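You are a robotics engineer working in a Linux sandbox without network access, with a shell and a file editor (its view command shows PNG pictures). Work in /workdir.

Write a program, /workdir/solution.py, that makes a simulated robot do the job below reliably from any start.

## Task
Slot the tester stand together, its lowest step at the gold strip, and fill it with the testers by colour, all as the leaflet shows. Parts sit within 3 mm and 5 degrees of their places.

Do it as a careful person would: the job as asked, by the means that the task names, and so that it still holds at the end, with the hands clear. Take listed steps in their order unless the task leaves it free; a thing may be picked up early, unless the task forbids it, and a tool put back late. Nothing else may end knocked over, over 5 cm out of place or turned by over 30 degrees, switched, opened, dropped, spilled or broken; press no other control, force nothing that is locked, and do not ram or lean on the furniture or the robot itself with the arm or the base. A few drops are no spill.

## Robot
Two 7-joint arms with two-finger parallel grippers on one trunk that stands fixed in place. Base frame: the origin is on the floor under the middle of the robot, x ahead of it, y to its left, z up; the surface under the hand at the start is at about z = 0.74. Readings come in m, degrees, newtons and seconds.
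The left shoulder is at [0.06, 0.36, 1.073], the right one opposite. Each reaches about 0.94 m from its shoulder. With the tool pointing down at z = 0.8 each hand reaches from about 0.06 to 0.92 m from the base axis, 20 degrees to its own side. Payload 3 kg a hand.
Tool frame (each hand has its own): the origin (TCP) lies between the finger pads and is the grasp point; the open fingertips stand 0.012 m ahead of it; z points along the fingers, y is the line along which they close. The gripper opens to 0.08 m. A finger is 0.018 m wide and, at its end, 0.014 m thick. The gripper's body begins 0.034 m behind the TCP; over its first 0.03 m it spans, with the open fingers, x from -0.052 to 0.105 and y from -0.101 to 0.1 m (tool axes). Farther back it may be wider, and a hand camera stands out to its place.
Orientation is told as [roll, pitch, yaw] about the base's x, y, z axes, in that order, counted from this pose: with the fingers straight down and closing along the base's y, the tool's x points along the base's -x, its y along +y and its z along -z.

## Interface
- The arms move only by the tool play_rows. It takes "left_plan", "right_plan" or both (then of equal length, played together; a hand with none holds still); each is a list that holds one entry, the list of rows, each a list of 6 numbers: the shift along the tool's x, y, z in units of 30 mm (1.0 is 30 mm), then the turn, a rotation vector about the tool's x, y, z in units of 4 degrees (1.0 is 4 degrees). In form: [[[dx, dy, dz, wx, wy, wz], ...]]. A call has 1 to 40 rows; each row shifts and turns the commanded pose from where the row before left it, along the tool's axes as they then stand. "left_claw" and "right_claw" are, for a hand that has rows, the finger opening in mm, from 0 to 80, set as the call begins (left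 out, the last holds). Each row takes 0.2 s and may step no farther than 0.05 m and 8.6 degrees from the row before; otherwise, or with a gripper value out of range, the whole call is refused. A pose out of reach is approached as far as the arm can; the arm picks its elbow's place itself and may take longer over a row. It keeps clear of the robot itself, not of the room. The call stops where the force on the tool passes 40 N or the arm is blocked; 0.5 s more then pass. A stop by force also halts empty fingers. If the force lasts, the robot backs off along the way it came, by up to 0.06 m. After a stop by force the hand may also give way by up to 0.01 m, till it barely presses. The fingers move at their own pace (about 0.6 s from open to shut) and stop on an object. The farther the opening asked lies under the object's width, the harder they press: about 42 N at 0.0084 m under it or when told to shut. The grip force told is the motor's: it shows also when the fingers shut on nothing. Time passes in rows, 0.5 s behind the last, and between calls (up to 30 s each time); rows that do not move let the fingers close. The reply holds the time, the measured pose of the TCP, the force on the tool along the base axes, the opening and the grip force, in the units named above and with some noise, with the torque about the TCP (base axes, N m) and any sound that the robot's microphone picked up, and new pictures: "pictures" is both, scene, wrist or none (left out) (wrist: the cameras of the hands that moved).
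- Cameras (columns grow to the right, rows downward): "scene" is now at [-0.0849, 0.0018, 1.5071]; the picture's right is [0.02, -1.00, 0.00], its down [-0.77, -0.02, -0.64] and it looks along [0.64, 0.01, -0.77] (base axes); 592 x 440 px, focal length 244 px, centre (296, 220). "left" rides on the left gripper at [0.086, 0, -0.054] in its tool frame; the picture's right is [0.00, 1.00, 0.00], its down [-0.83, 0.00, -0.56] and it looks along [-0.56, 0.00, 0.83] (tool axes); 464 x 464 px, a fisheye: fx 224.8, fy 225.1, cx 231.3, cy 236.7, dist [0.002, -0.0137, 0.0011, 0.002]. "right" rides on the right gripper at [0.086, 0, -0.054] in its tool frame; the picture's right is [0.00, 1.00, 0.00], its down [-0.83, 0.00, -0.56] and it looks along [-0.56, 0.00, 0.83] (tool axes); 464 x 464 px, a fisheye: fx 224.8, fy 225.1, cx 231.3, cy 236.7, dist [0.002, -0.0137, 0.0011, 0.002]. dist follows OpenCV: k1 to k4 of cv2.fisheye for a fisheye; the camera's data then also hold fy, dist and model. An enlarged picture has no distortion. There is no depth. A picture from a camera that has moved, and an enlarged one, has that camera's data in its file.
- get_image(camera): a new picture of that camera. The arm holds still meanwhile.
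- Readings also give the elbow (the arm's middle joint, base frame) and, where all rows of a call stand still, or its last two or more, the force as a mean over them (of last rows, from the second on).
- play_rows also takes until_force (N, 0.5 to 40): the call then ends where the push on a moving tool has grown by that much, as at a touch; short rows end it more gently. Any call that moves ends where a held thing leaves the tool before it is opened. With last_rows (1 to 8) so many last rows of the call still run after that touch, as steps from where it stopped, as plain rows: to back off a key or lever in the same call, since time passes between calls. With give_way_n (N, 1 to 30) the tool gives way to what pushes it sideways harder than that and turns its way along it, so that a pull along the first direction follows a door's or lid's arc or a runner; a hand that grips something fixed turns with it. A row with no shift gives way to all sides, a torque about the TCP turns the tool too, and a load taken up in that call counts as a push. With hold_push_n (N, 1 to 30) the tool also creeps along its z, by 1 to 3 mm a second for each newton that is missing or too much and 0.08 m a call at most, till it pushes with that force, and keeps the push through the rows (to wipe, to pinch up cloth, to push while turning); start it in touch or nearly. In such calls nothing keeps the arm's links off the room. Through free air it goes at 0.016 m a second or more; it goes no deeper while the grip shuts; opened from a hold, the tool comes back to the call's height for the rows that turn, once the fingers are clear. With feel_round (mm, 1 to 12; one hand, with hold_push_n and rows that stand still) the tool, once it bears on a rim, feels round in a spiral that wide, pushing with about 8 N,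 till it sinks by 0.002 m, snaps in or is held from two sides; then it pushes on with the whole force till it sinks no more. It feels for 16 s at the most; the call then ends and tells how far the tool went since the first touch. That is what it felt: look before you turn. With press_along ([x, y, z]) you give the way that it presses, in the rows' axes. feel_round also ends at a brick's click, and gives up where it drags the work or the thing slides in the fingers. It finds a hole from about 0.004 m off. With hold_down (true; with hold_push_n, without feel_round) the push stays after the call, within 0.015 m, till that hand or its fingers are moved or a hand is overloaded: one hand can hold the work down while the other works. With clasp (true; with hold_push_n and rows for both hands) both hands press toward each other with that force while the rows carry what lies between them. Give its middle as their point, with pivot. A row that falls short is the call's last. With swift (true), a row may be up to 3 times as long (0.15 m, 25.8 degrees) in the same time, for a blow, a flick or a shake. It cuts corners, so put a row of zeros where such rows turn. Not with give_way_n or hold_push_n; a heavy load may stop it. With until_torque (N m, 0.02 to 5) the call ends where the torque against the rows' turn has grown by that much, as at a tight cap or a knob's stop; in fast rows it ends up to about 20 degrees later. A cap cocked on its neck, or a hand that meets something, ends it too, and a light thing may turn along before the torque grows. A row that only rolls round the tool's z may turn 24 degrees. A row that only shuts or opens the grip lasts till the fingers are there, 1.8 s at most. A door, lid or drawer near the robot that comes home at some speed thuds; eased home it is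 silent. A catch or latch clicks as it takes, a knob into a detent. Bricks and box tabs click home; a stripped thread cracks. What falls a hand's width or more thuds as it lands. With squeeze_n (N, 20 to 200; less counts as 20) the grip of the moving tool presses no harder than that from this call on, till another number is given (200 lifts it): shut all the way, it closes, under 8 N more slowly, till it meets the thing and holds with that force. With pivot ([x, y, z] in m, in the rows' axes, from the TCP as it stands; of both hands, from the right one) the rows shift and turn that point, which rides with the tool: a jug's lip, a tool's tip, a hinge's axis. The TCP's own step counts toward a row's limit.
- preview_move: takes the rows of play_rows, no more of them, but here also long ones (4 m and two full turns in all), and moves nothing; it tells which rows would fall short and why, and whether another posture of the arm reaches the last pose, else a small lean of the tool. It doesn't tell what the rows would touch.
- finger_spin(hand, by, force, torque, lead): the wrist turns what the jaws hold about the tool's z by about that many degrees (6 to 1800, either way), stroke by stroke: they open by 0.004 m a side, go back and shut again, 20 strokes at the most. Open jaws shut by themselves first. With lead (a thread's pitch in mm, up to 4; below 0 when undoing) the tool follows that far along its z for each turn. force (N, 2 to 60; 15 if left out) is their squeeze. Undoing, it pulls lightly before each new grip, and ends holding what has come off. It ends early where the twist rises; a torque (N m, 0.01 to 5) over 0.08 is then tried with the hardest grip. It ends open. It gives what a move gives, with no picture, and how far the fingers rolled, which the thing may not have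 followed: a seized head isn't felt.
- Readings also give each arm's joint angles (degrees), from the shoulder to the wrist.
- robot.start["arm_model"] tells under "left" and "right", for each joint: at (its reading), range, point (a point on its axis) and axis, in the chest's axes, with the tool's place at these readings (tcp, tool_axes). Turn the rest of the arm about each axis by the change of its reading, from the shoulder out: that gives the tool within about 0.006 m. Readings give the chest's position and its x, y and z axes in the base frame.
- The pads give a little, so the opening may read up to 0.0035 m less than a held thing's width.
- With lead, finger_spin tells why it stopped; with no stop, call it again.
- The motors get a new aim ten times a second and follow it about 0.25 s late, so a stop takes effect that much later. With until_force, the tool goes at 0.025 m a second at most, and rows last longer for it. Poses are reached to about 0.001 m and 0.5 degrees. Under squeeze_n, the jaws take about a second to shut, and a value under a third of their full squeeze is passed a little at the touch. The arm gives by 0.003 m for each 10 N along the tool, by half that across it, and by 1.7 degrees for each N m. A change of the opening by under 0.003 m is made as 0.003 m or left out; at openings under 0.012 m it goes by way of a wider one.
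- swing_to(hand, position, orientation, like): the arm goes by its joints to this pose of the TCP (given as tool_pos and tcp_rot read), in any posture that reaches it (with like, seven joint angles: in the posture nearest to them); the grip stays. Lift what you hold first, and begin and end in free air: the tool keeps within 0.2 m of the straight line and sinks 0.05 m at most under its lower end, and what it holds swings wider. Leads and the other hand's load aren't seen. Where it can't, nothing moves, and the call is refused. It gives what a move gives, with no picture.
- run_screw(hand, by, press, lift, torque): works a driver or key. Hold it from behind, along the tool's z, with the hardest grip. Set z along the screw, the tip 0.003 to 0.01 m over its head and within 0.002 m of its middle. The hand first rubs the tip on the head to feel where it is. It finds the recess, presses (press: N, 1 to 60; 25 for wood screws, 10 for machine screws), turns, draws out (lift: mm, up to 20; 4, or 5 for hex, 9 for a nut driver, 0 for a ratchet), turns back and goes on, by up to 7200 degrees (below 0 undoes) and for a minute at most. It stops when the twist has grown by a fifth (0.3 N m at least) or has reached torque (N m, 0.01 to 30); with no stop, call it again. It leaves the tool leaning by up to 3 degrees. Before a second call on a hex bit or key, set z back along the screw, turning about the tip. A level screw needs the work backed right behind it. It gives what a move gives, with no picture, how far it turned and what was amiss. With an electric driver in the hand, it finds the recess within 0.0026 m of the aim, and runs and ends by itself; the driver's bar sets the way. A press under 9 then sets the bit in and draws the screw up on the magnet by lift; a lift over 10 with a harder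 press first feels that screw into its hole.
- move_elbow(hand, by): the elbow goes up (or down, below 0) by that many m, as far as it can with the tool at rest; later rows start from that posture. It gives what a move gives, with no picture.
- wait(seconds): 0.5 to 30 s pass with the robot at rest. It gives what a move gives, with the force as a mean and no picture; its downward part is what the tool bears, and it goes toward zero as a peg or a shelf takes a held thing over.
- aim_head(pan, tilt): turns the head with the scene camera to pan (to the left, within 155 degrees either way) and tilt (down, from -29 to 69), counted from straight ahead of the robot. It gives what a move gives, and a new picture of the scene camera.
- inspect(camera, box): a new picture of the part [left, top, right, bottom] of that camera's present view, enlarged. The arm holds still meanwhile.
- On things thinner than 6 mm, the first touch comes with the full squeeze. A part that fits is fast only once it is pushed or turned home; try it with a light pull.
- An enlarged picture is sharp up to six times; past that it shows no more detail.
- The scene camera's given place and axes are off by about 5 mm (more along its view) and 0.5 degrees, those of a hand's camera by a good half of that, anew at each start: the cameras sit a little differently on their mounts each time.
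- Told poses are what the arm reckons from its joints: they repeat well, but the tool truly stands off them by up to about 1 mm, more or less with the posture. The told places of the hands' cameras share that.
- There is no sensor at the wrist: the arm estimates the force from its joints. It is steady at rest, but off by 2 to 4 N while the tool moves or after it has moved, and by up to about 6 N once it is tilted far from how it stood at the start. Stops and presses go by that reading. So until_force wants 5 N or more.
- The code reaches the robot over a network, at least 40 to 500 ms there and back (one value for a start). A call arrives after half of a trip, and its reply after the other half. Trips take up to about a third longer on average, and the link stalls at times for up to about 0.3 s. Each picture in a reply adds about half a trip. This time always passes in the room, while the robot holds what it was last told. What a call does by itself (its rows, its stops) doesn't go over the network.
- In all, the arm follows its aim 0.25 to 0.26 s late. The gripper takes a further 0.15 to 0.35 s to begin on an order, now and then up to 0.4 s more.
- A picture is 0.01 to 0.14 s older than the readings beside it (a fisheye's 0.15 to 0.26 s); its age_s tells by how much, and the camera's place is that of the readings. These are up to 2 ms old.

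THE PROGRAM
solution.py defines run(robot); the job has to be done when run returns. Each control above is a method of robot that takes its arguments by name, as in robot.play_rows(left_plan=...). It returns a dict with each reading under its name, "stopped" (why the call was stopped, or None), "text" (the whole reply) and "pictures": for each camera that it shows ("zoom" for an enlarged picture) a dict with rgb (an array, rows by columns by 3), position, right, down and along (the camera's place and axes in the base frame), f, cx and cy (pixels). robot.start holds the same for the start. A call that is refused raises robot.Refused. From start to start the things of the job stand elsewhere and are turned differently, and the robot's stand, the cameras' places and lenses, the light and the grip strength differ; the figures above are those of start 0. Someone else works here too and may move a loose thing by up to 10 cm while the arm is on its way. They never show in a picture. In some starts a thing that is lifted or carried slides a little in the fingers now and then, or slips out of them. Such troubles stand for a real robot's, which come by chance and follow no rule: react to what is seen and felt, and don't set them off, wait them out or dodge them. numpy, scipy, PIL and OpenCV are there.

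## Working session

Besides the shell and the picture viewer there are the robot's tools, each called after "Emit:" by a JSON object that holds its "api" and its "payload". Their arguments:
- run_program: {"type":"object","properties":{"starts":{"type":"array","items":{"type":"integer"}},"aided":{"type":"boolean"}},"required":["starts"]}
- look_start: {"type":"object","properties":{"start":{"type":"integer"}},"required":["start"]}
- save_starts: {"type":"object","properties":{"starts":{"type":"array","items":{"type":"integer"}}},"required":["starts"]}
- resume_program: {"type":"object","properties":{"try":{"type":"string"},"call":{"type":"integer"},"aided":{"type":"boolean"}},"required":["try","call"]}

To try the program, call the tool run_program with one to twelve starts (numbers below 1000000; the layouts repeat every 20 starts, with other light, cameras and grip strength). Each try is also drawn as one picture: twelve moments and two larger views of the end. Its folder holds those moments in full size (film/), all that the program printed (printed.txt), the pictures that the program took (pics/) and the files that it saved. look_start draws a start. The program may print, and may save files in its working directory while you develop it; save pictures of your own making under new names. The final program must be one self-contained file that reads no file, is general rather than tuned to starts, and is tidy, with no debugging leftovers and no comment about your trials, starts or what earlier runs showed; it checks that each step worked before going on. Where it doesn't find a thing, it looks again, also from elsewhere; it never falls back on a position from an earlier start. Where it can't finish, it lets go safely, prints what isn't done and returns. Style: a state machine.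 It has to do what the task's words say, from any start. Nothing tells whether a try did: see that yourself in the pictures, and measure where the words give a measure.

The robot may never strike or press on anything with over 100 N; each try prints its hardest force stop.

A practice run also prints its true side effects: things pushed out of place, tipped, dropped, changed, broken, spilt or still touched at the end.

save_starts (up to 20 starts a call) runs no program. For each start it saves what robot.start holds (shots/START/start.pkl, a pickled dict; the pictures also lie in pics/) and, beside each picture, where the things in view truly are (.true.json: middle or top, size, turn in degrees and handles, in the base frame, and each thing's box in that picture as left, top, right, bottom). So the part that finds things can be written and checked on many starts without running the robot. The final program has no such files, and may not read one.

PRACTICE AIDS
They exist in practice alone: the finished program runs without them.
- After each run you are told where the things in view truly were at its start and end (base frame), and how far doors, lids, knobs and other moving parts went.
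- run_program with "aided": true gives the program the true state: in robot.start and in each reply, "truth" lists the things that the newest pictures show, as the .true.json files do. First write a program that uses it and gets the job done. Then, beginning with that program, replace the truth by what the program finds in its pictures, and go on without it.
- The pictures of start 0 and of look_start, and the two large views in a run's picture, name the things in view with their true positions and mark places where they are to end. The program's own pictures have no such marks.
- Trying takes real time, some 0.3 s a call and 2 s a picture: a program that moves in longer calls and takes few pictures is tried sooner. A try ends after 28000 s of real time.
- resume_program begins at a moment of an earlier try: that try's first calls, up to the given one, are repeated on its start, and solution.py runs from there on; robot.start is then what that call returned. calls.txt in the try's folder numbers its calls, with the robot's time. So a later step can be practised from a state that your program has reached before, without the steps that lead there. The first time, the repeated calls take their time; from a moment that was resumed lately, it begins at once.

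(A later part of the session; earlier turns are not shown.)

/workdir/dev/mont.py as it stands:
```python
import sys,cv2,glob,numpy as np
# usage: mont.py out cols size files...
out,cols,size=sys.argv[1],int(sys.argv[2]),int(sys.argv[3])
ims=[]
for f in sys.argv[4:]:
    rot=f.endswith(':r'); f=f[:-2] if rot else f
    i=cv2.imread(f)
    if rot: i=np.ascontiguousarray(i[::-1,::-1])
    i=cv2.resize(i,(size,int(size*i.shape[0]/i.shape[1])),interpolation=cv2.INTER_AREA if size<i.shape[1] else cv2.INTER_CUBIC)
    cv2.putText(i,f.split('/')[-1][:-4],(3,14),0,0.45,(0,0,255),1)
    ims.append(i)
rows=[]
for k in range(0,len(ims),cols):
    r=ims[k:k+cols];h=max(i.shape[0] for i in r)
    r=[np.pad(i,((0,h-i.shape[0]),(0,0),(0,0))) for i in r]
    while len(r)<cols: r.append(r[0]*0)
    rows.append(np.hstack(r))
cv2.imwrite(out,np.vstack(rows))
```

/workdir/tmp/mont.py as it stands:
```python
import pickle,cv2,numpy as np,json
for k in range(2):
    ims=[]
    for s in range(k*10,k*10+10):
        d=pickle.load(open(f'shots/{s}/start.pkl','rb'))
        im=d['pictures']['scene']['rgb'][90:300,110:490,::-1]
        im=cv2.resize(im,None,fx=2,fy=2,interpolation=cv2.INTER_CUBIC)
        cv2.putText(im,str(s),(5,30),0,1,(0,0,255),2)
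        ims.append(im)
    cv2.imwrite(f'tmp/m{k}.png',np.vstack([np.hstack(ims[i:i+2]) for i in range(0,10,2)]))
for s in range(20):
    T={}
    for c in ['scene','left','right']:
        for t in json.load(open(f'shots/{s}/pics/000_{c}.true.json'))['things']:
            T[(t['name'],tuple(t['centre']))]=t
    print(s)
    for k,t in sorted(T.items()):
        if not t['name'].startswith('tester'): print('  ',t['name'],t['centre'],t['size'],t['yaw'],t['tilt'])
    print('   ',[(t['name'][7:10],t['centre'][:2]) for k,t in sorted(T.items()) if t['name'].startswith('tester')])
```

```bash
cd /workdir; cut -c1-170 runs/020_start109/log.txt | head -90; ls runs/020_start109/*.jpg
```

```text
409.8 #220 STATE choose
409.8 #220 STATE put header sign right turn 0 grip [0] seating True
412.9 #221     swing l 0  [ 622.3  454.8 1060.5] [ -7.  -11.1 -77.8] F [-0.6 -2.5  1. ] gap 34.9  
415.0 #222     swing l 0  [ 359.6  599.8 1130.7] [ -0.1 -27.9 -72. ] F [ 0.  -2.  -0.4] gap 34.9  
418.0 #223     swing r 0  [ 611.8 -421.2 1091. ] [-0.9  0.1 42.1] F [1.1 1.2 2.5] gap 5.9  
421.1 #224     swing r 0  [ 662.9   15.  1029.5] [ -0.4 -19.9   1.1] F [ 0.7 -1.1  2.5] gap 5.9  
422.1 #225     play_ r 2  [ 662.8   14.9 1029.6] [ -0.3 -19.9   1.1] F [ 0.8 -1.1  2.5] gap 5.8  
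422.1 #225    LOOK right 225
422.1 #225       fit group21 pr 5.0 d [ 0.4 -0.5  0.  -0.   0.  -0.3] q 0.70 1166 0.9
423.5 #226     play_ l 2  [ 360.   599.9 1130.5] [ -0.2 -27.9 -72. ] F [-0.9 -2.4  0.7] gap 34.9  
423.5 #226    LOOK left 226
423.5 #227    SIDE left 227 f 741
423.5 #227       fit group21 pr 3 d [-2.4  1.   1.1  0.1 -0.1  0.1] q 0.74 2013 1.0
423.5 #227       fit SIGN pr 1.2 d [ 0.6  0.3 -4.7  0.5  0.   0.3] q 0.73 198 0.7
423.5 #227       fit SIGN pr 5 d [ -1.4   0.3 -10.4   0.5  -0.    0.3] q 0.72 198 0.7
423.5 #227       fit SIGN pr 5 d [ 0.4  0.2 -5.1  0.4  0.   0.4] q 0.43 244 0.8
423.5 #227       fit SIGN pr 10 d [ -1.4   0.4 -10.4   0.5  -0.    0.3] q 0.73 198 0.7
423.5 #227       fit group21 pr 1.2 d [-0.1 -0.  -0.1 -0.   0.  -0. ] q 0.71 1168 0.9
425.8 #228     play_ r 2  [ 663.3   14.9 1018.4] [  0.2 -19.7   0.9] F [ 1.2 -0.6  2.7] gap 5.8  
427.2 #229     play_ r 1 {'until_force': 9} [663.6  15.1 999.5] [  0.2 -19.8   0.9] F [1.6 0.5 2.6] gap 5.8  
428.2 #230     play_ r 2  [663.6  15.1 999.5] [  0.2 -19.8   0.9] F [1.5 0.6 2.5] gap 5.8  
428.2 #230    LOOK right 230
428.2 #230       fit group21 pr 5.0 d [-0.3 -0.3 -0.  -0.  -0.   0. ] q 0.72 1208 0.9
429.6 #231     play_ l 2  [ 360.   599.8 1130.5] [ -0.2 -27.9 -72. ] F [-0.9 -2.4  0.7] gap 34.9  
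429.6 #231    LOOK left 231
429.6 #232    SIDE left 232 f 797
429.6 #232       fit group21 pr 3 d [-2.   0.9  1.5  0.1 -0.1  0.2] q 0.74 2013 1.0
429.6 #232       fit SIGN pr 1.2 d [ 0.4  0.7 -4.4  0.4  0.1  0.4] q 0.72 227 0.8
429.6 #232       fit SIGN pr 5 d [ -1.6   0.8 -10.1   0.4   0.1   0.3] q 0.72 227 0.8
429.6 #232       fit SIGN pr 5 d [ 6.7  2.   6.   0.1 -0.1 -0.1] q 0.31 257 0.9
429.6 #232       fit SIGN pr 10 d [ -1.6   0.8 -10.1   0.4   0.1   0.3] q 0.72 227 0.8
429.6 #232       fit group21 pr 1.2 d [-0.2 -0.1 -0.3 -0.  -0.  -0. ] q 0.71 1206 0.9
431.9 #233     play_ r 2  [663.7  15.2 991.4] [  0.2 -20.1   0.9] F [0.4 0.2 2.4] gap 5.8  
434.2 #234     play_ r 1 {'until_force': 9} [662.7  15.4 962.3] [  0.2 -20.5   0.9] F [-2.1  0.9  4. ] gap 5.8 STOP the force on the tool changed by as much as was asked 
435.2 #235     play_ r 2  [662.7  15.4 962.3] [  0.2 -20.5   0.9] F [-2.   1.2  3.7] gap 5.8  
435.2 #235    LOOK right 235
436.2 #236     play_ l 2  [ 359.9  599.8 1130.5] [ -0.2 -27.9 -72. ] F [-1.1 -2.5  0.8] gap 34.9  
436.2 #236    LOOK left 236
436.2 #237    SIDE left 237 f 870
436.2 #237       fit group21 pr 3 d [-2.6  0.1  2.1  0.1 -0.1  0.2] q 0.64 1961 1.0
436.2 #237       fit SIGN pr 1.2 d [ 1.2  0.2 -4.1  0.5 -2.9  0.7] q 0.73 217 0.8
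436.2 #237       fit SIGN pr 5 d [ -0.8   0.4 -10.    0.5  -3.    0.7] q 0.72 217 0.8
436.2 #237       fit SIGN pr 5 d [ 1.3  1.2 -2.4 -0.6  0.6  0.4] q 0.37 251 0.9
436.2 #237       fit SIGN pr 10 d [ -0.7   0.4 -10.    0.5  -3.    0.7] q 0.72 217 0.8
436.2 #237    SLIDE header sign r False end-home [-0.5  0.3 13.4] miss 23.3 fails 0
439.3 #238     play_ r 6  [ 664.2   14.7 1017.8] [  0.2 -20.3   0.9] F [-0.4  0.2  1.3] gap 5.8  
439.3 #238 STATE failed header sign
439.3 #238 STATE choose
439.3 #238 STATE put header sign right turn 0 grip [0] seating True
440.3 #239     play_ r 1  [ 664.4   14.7 1042. ] [  0.2 -20.3   0.9] F [0.8 0.4 1.4] gap 5.8  
441.2 #240     swing r 0  [ 663.8   15.8 1042.5] [  0.2 -17.2   0.9] F [ 0.6 -0.5  0.5] gap 5.8  
442.2 #241     play_ r 2  [ 663.8   15.9 1042.5] [  0.1 -17.2   0.9] F [ 0.5 -0.6  0.3] gap 5.8  
442.2 #241    LOOK right 241
442.2 #241       fit group21 pr 5.0 d [-0.2  0.2  0.  -0.   0.  -0.1] q 0.74 1118 0.9
443.5 #242     play_ l 2  [ 360.   599.8 1130.5] [ -0.2 -27.9 -72. ] F [-1.1 -2.2  0.6] gap 34.9  
443.5 #242    LOOK left 242
443.5 #243    SIDE left 243 f 708
443.5 #243       fit group21 pr 3 d [-2.   0.6  1.4  0.1 -0.1  0.2] q 0.74 2013 1.0
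443.5 #243       fit SIGN pr 1.2 d [ 0.   0.2 -3.9  0.2 -1.7  0.4] q 0.66 201 0.7
443.5 #243       fit SIGN pr 5 d [ -1.4   0.4 -10.6   0.3  -2.3   0.4] q 0.64 195 0.7
443.5 #243       fit SIGN pr 5 d [ 4.6  0.7  6.5  0.3 -2.3  0.3] q 0.39 269 0.9
443.5 #243       fit SIGN pr 10 d [ -1.2   0.4 -10.4   0.4  -2.5   0.4] q 0.68 197 0.7
443.5 #243       fit group21 pr 1.2 d [ 0.2  0.1  0.3 -0.  -0.  -0. ] q 0.73 1110 0.9
445.8 #244     play_ r 2  [ 662.1   15.6 1020.1] [ -0.4 -18.2   1.1] F [-0.1  1.7  2.9] gap 5.8  
447.2 #245     play_ r 1 {'until_force': 9} [ 663.1   15.4 1000. ] [ -0.4 -18.1   1.1] F [2.6 0.1 3. ] gap 5.8  
448.2 #246     play_ r 2  [ 663.    15.4 1000.2] [ -0.4 -18.1   1.1] F [2.6 0.2 2.7] gap 5.8  
448.2 #246    LOOK right 246
448.2 #246       fit group21 pr 5.0 d [-0.2 -0.2 -0.  -0.  -0.   0. ] q 0.75 1202 0.9
449.6 #247     play_ l 2  [ 360.   599.8 1130.5] [ -0.2 -27.9 -72. ] F [-1.4 -1.9  1.1] gap 34.9  
449.6 #247    LOOK left 247
449.6 #248    SIDE left 248 f 797
449.6 #248       fit group21 pr 3 d [-1.8  0.8  1.5  0.1 -0.1  0.2] q 0.75 2013 1.0
449.6 #248       fit SIGN pr 1.2 d [ 0.5  0.6 -4.5  0.4 -2.3  0.5] q 0.71 232 0.8
449.6 #248       fit SIGN pr 5 d [ -1.3   0.7 -10.4   0.4  -2.3   0.4] q 0.70 233 0.8
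449.6 #248       fit SIGN pr 5 d [ 3.4  0.9  3.7  0.3 -2.3  0.3] q 0.28 264 0.9
449.6 #248       fit SIGN pr 10 d [ -1.3   0.7 -10.4   0.4  -2.3   0.4] q 0.70 233 0.8
449.6 #248       fit group21 pr 1.2 d [-0.1 -0.  -0.1 -0.  -0.  -0. ] q 0.75 1204 0.9
451.9 #249     play_ r 2  [664.3  14.9 991.4] [  0.1 -17.8   0.9] F [1.7 1.4 1.3] gap 5.8  
454.1 #250     play_ r 1 {'until_force': 9} [663.9  15.2 959.6] [  0.1 -17.9   0.5] F [-0.4  0.8 -1.1] gap 5.8 STOP the force on the tool changed by as much as was asked 
455.1 #251     play_ r 2  [664.   15.3 960.1] [  0.1 -17.9   0.4] F [-0.9  0.8 -1. ] gap 5.8  
455.1 #251    LOOK right 251
456.2 #252     play_ l 2  [ 360.   599.8 1130.5] [ -0.2 -27.9 -72. ] F [-0.9 -2.5  0.2] gap 34.9  
456.2 #252    LOOK left 252
456.2 #253    SIDE left 253 f 879
456.2 #253       fit group21 pr 3 d [-2.1  0.4  1.7  0.1 -0.1  0.2] q 0.64 1961 1.0
456.2 #253       fit SIGN pr 1.2 d [-0.4 -0.2 -0.5 -0.5 -1.2  1.5] q 0.33 240 0.8
456.2 #253       fit SIGN pr 5 d [ 5.3  1.3  8.  -0.6 -1.3  1.1] q 0.38 243 0.8
456.2 #253       fit SIGN pr 5 d [ 3.4  2.5 -4.3  0.1 -5.1  0.3] q 0.39 240 0.8
456.2 #253       fit SIGN pr 10 d [ -0.3   1.  -10.8   0.3  -4.8   0.9] q 0.66 221 0.8
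456.2 #253    SLID header sign [ 1.5  1.  -5.   0.3 -4.8  0.9]
runs/020_start109/ov_225.jpg
runs/020_start109/ov_227.jpg
runs/020_start109/ov_230.jpg
runs/020_start109/ov_232.jpg
runs/020_start109/ov_235.jpg
runs/020_start109/ov_237.jpg
runs/020_start109/ov_241.jpg
runs/020_start109/ov_243.jpg
runs/020_start109/ov_246.jpg
runs/020_start109/ov_248.jpg
runs/020_start109/ov_251.jpg
runs/020_start109/ov_253.jpg
runs/020_start109/ov_257.jpg
runs/020_start109/ov_259.jpg
runs/020_start109/ov_262.jpg
runs/020_start109/ov_264.jpg
runs/020_start109/ov_267.jpg
runs/020_start109/ov_269.jpg
runs/020_start109/ov_272.jpg
runs/020_start109/ov_274.jpg
runs/020_start109/ov_277.jpg
runs/020_start109/ov_279.jpg
runs/020_start109/ov_282.jpg
runs/020_start109/ov_284.jpg
runs/020_start109/ov_286.jpg
runs/020_start109/ov_288.jpg
```

```bash
cd /workdir; python3 dev/mont.py tmp/m.jpg 2 900 runs/020_start109/ov_227.jpg runs/020_start109/ov_237.jpg runs/020_start109/ov_225.jpg runs/020_start109/ov_286.jpg; cut -c1-170 runs/020_start109/log.txt | sed -n '91,200p' | grep -v "group21"
```

```text
456.2 #253    SLIDE header sign r False end-home [ 0.7 -0.2 12.5] miss 21.3 fails 1
459.1 #254     play_ r 6  [ 664.2   14.9 1017.4] [  0.1 -17.7   1. ] F [0.1 0.8 1. ] gap 5.8  
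459.1 #254 STATE failed header sign
459.1 #254 STATE choose
459.1 #254 STATE put header sign right turn 0 grip [0] seating True
460.4 #255     play_ r 1  [ 664.    14.8 1043.5] [  0.1 -17.8   1. ] F [0.4 0.5 2.6] gap 5.8  
461.2 #256     swing r 0  [ 664.7   14.9 1042.2] [ -0.5 -15.3   1.2] F [1.8 1.7 2.2] gap 5.8  
462.2 #257     play_ r 2  [ 664.8   14.9 1042.1] [ -0.5 -15.3   1.2] F [1.8 1.6 2. ] gap 5.8  
462.2 #257    LOOK right 257
463.6 #258     play_ l 2  [ 360.1  599.8 1130.5] [ -0.2 -27.9 -72. ] F [-1.1 -2.2 -0.2] gap 34.9  
463.6 #258    LOOK left 258
463.6 #259    SIDE left 259 f 708
463.6 #259       fit SIGN pr 1.2 d [-0.6 -0.3  0.   0.1 -0.3 -0.6] q 0.64 188 0.7
463.6 #259       fit SIGN pr 5 d [-2.2 -0.4 -5.8  0.1 -0.3 -0.6] q 0.64 188 0.7
463.6 #259       fit SIGN pr 5 d [ 4.6  1.  11.2 -0.1 -0.1 -1.2] q 0.43 262 0.9
463.6 #259       fit SIGN pr 10 d [-2.2 -0.4 -5.8  0.1 -0.3 -0.6] q 0.64 188 0.7
465.9 #260     play_ r 2  [ 663.5   14.8 1020. ] [  0.1 -14.8   1.1] F [2.2 0.4 3.3] gap 5.8  
467.3 #261     play_ r 1 {'until_force': 9} [663.5  15.  999.2] [  0.1 -14.7   0.6] F [-0.4  0.4  2.1] gap 5.8  
468.3 #262     play_ r 2  [663.4  14.9 998.8] [  0.1 -14.7   0.6] F [-0.7  0.6  1.4] gap 5.8  
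468.3 #262    LOOK right 262
469.7 #263     play_ l 2  [ 360.   599.8 1130.5] [ -0.2 -27.9 -72. ] F [-0.7 -2.6 -0.7] gap 34.9  
469.7 #263    LOOK left 263
469.7 #264    SIDE left 264 f 797
469.7 #264       fit SIGN pr 1.2 d [-1.  -0.1  0.1  0.2 -0.3 -0.6] q 0.66 237 0.8
469.7 #264       fit SIGN pr 5 d [-2.6 -0.1 -5.7  0.2 -0.3 -0.6] q 0.66 237 0.8
469.7 #264       fit SIGN pr 5 d [-0.6 -0.3  2.9  0.1 -0.4 -0.5] q 0.34 258 0.9
469.7 #264       fit SIGN pr 10 d [-2.6 -0.1 -5.7  0.2 -0.3 -0.6] q 0.66 237 0.8
472.0 #265     play_ r 2  [663.1  15.  990.7] [  0.1 -14.7   0.6] F [ 1.  -0.7  2.5] gap 5.8  
474.2 #266     play_ r 1 {'until_force': 9} [663.3  14.9 964.2] [  0.1 -14.8   0.6] F [0.8 0.2 3.2] gap 5.8 STOP the force on the tool changed by as much as was asked 
475.1 #267     play_ r 2  [663.3  14.9 964.2] [  0.1 -14.8   0.6] F [0.7 0.1 3.2] gap 5.8  
475.1 #267    LOOK right 267
476.2 #268     play_ l 2  [ 360.   599.8 1130.5] [ -0.2 -27.9 -72. ] F [-0.8 -2.1 -0.2] gap 34.9  
476.2 #268    LOOK left 268
476.2 #269    SIDE left 269 f 870
476.2 #269       fit SIGN pr 1.2 d [-0.9 -0.4  0.6  0.2 -0.1 -0.5] q 0.67 228 0.8
476.2 #269       fit SIGN pr 5 d [-2.4 -0.4 -5.2  0.2 -0.1 -0.5] q 0.67 228 0.8
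476.2 #269       fit SIGN pr 5 d [ 0.  -0.6  4.7 -0.2  0.7 -0.4] q 0.45 258 0.9
476.2 #269       fit SIGN pr 10 d [-2.4 -0.4 -5.2  0.2 -0.1 -0.5] q 0.67 228 0.8
476.2 #269    SLIDE header sign r False end-home [-0.7  0.1 15.4] miss 15.2 fails 2
479.2 #270     play_ r 6  [ 663.    14.3 1020.5] [  0.1 -14.7   0.6] F [0.2 0.4 2.1] gap 5.9  
479.2 #270 STATE failed header sign
479.2 #270 STATE choose
479.2 #270 STATE put header sign right turn 0 grip [0] seating True
480.1 #271     swing r 0  [ 663.6   15.5 1025. ] [  0.1 -15.1   0.6] F [ 2.6 -1.7  0.3] gap 5.9  
481.2 #272     play_ r 2  [ 663.5   15.5 1024.8] [  0.1 -15.1   0.6] F [ 2.6 -1.8  0.1] gap 5.8  
481.2 #272    LOOK right 272
482.5 #273     play_ l 2  [ 360.2  599.7 1130.2] [ -0.2 -27.9 -72. ] F [-0.8 -2.2  0.2] gap 34.9  
482.5 #273    LOOK left 273
482.5 #274    SIDE left 274 f 741
482.5 #274       fit SIGN pr 1.2 d [-0.9 -0.1  0.2  0.5 -0.1 -0.6] q 0.64 217 0.8
482.5 #274       fit SIGN pr 5 d [-2.3 -0.3 -5.3  0.2 -0.3 -0.6] q 0.63 220 0.8
482.5 #274       fit SIGN pr 5 d [-2.3  0.  -4.7  0.7 -0.1 -0.6] q 0.46 285 1.0
482.5 #274       fit SIGN pr 10 d [-2.5 -0.1 -5.5  0.5 -0.1 -0.6] q 0.64 217 0.8
484.9 #275     play_ r 2  [ 663.7   15.5 1018.9] [  0.1 -15.1   0.6] F [-0.3  0.4  3.6] gap 5.8  
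486.3 #276     play_ r 1 {'until_force': 9} [663.7  15.6 998.8] [  0.1 -15.1   0.6] F [-0.8 -0.2  4.3] gap 5.8  
487.3 #277     play_ r 2  [663.6  15.6 998.9] [  0.1 -15.1   0.6] F [-0.6 -0.3  4.2] gap 5.8  
487.3 #277    LOOK right 277
488.7 #278     play_ l 2  [ 360.1  599.7 1130.2] [ -0.2 -27.9 -72. ] F [-0.8 -2.2  0.2] gap 34.9  
488.7 #278    LOOK left 278
488.7 #279    SIDE left 279 f 797
488.7 #279       fit SIGN pr 1.2 d [-0.7 -0.4  0.5  0.2 -0.2 -0.6] q 0.67 236 0.8
488.7 #279       fit SIGN pr 5 d [-2.3 -0.5 -5.3  0.2 -0.2 -0.6] q 0.67 236 0.8
488.7 #279       fit SIGN pr 5 d [-0.7 -0.1  0.5  0.7 -0.1 -0.6] q 0.35 297 1.0
488.7 #279       fit SIGN pr 10 d [-2.3 -0.4 -5.3  0.2 -0.2 -0.6] q 0.67 236 0.8
490.8 #280     play_ r 2  [665.   15.4 991.2] [  0.1 -15.1   0.6] F [ 1.4 -1.   0.6] gap 5.8  
493.2 #281     play_ r 1 {'until_force': 9} [665.3  15.2 950.1] [  0.1 -15.2   0.5] F [1.2 0.  8.6] gap 5.8  
494.2 #282     play_ r 2  [665.3  15.2 950.1] [  0.1 -15.2   0.5] F [1.2 0.  8.8] gap 5.8  
494.2 #282    LOOK right 282
495.2 #283     play_ l 2  [ 360.   599.7 1130.2] [ -0.2 -27.9 -72. ] F [-0.9 -2.1  0.2] gap 34.9  
495.2 #283    LOOK left 283
495.2 #284    SIDE left 284 f 896
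495.2 #284       fit SIGN pr 1.2 d [-0.6 -0.4  0.3  0.2  0.1 -0.5] q 0.69 226 0.8
495.2 #284       fit SIGN pr 5 d [-2.2 -0.4 -5.5  0.2  0.1 -0.5] q 0.69 226 0.8
495.2 #284       fit SIGN pr 5 d [ 0.2 -0.4  3.1  0.1 -0.  -0.4] q 0.43 202 0.7
495.2 #284       fit SIGN pr 10 d [-2.2 -0.4 -5.5  0.2  0.1 -0.5] q 0.69 226 0.8
495.2 #284    SLIDE header sign r True end-home [1.2 0.  0.8] miss 1.1 fails 3
498.0 #285     play_ r 1 {'right_claw': 14.0} [665.2  15.3 950.2] [  0.1 -15.2   0.5] F [2.  0.9 4.4] gap 13.8  
498.0 #285 STATE check
499.6 #286     play_ r 5  [ 665.3   15.1 1001.8] [  0.1 -15.2   0.5] F [0.4 0.9 1.4] gap 13.8  
499.6 #286    LOOK right 286
499.6 #286       fit group22 pr 5.0 d [ 0.1 -0.4 -0.   0.  -0.   0. ] q 0.75 1242 1.0
501.0 #287     play_ l 2  [ 360.1  599.7 1130.2] [ -0.2 -27.9 -72. ] F [-0.3 -2.   0.6] gap 34.9  
501.0 #287    LOOK left 287
501.0 #288    SIDE left 288 f 897
501.0 #288       fit group22 pr 3 d [-1.9  1.6  1.2  0.1 -0.1  0.2] q 0.69 2158 1.0
501.0 #288       fit SIGN pr 1.5 d [ 0.4 -0.3  1.  -0.2  0.1 -0.1] q 0.69 296 1.0
501.0 #288       fit SIGN pr 3 d [  0.3  -0.1 -17.   -0.1   0.1  -0.1] q 0.62 296 1.0
501.0 #288    SEATED header sign q 0.69 h 1.2
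501.0 #288 STATE choose
501.0 #288 STATE finish
502.8 #289     play_ r 1  [ 665.2   15.1 1026.3] [  0.1 -14.9   0.6] F [2.3 0.1 2.3] gap 13.8  
505.5 #290     swing r 0  [ 608.6 -426.5 1090.6] [ 5.5 -2.8 32.8] F [2.  1.  5.3] gap 13.8  
508.3 #291     swing r 0  [ 360.1 -599.7 1129.8] [ -0.2 -27.9  72.3] F [ 2.9 -0.8  0.4] gap 13.8  
508.3 #291 STATE report
```

View /workdir/tmp/m.jpg

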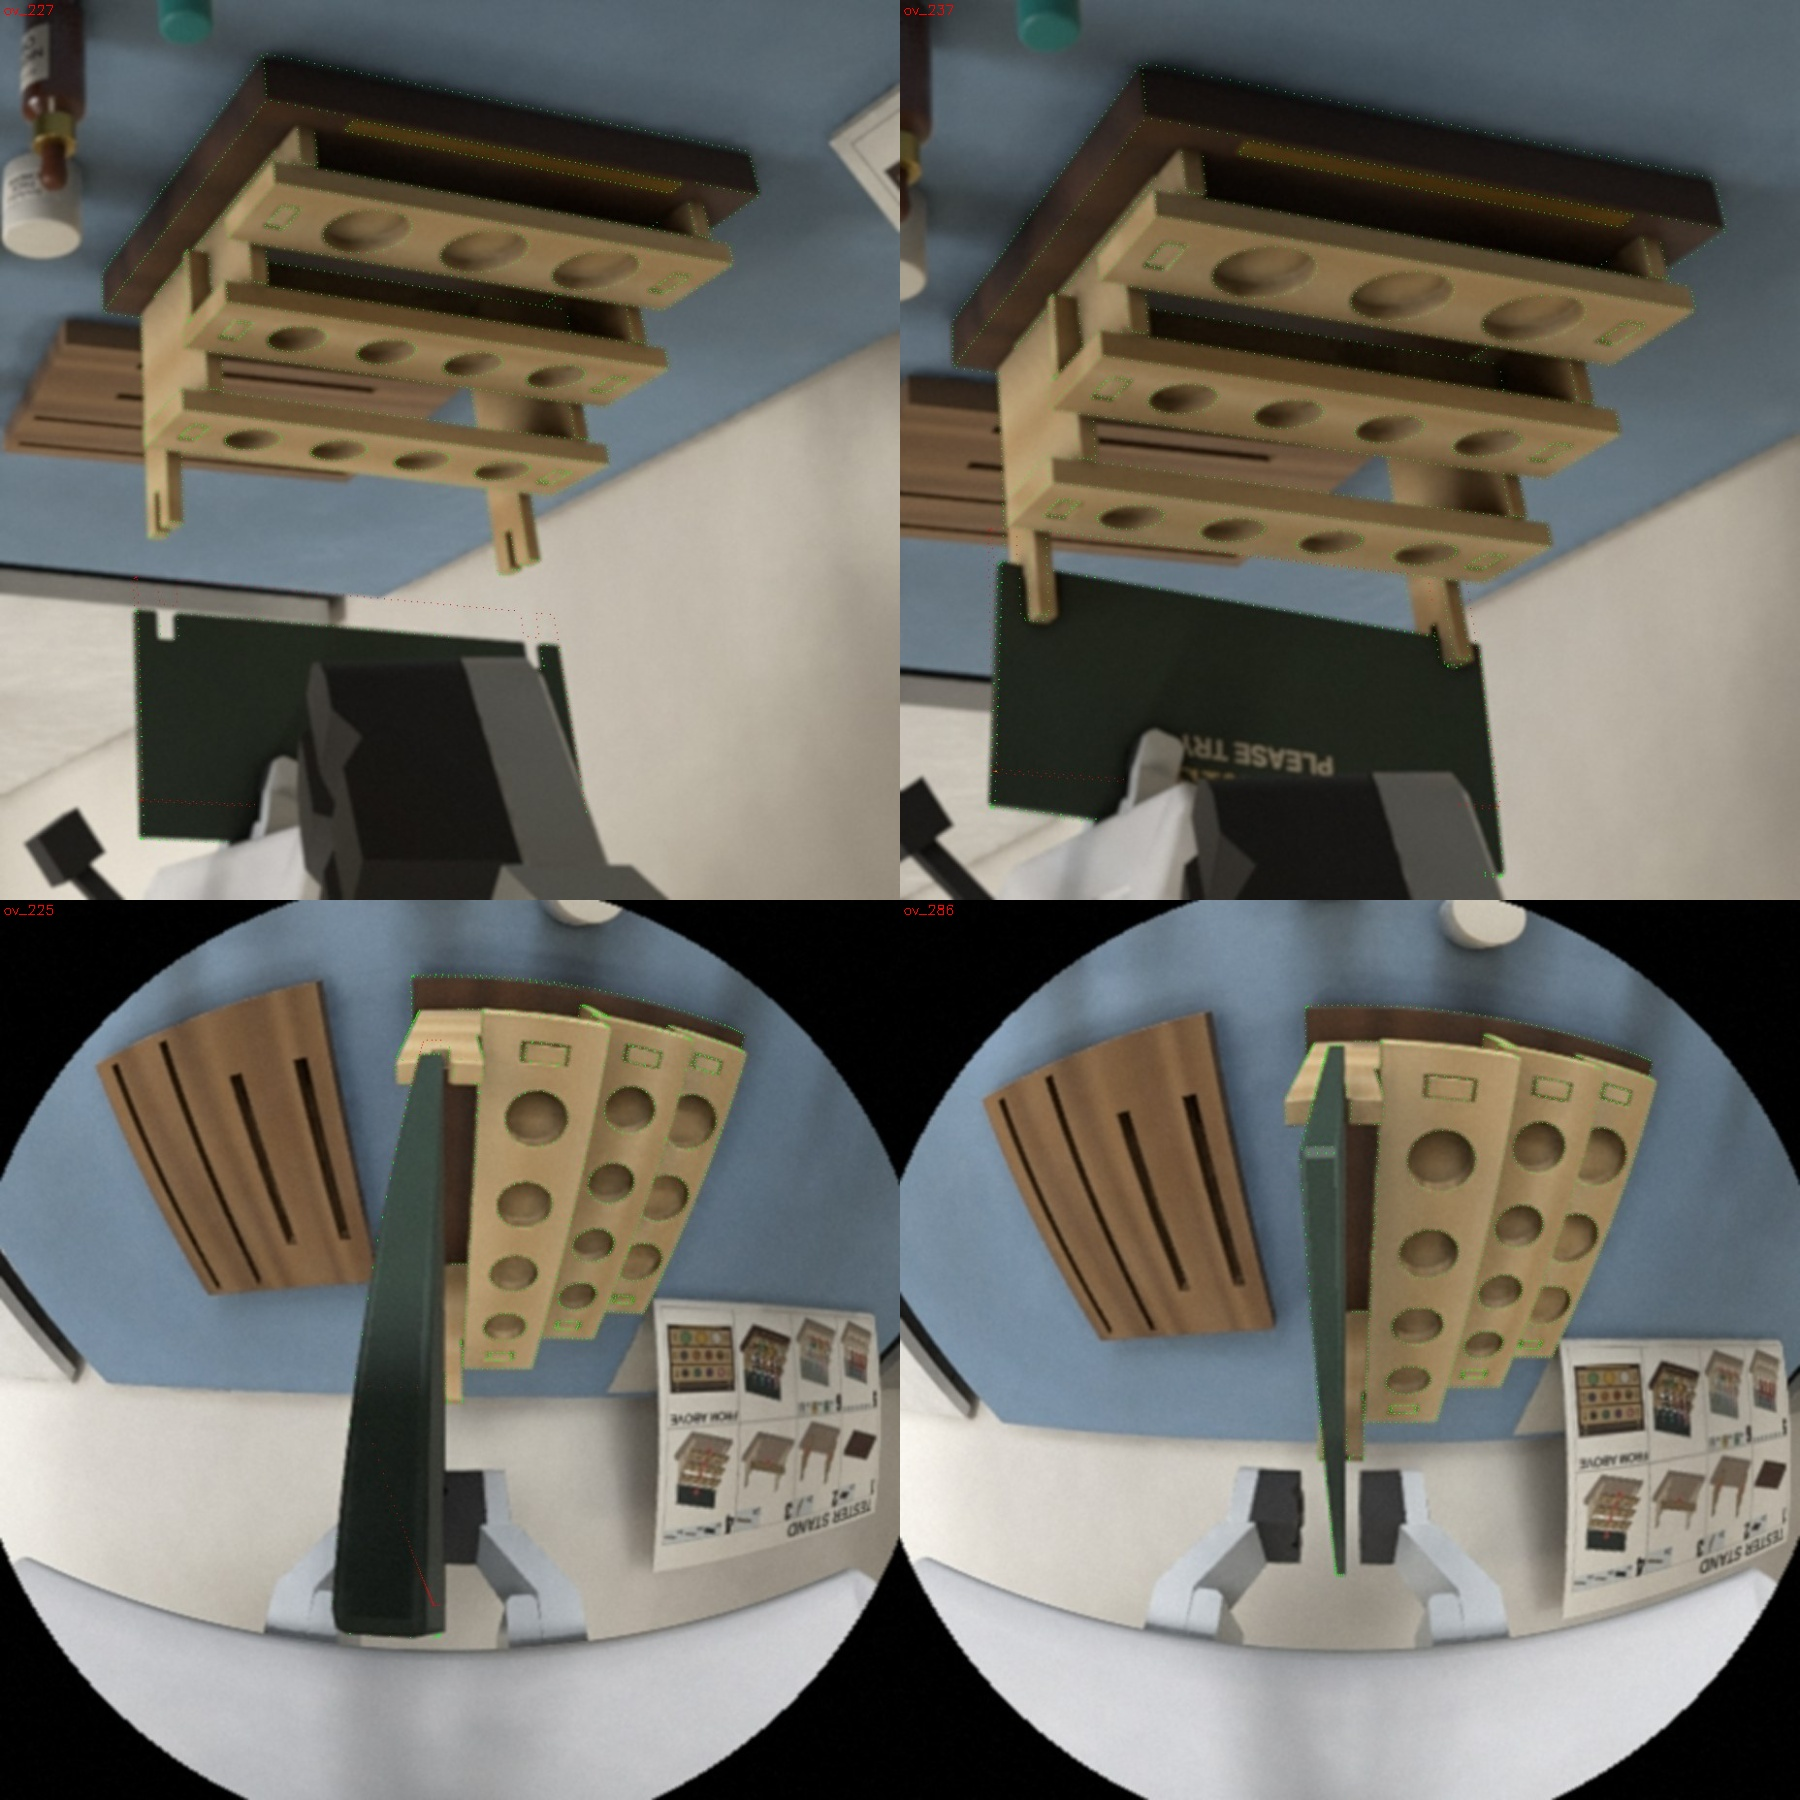

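```bash
cd /workdir; python3 - <<'E'
import cv2,numpy as np
rows=[]
for n in (232,237,269,284):
    im=cv2.imread(f'runs/020_start109/ov_{n}.jpg'); h,w=im.shape[:2]
    a=im[int(h*.55):int(h*.78),int(w*.06):int(w*.29)]; b=im[int(h*.55):int(h*.78),int(w*.5):int(w*.73)]
    rows.append(np.vstack([cv2.resize(x,(450,450),interpolation=cv2.INTER_CUBIC) for x in (a,b)]))
cv2.imwrite('tmp/m.jpg',np.hstack(rows))
E
```

```text
(no output)
```

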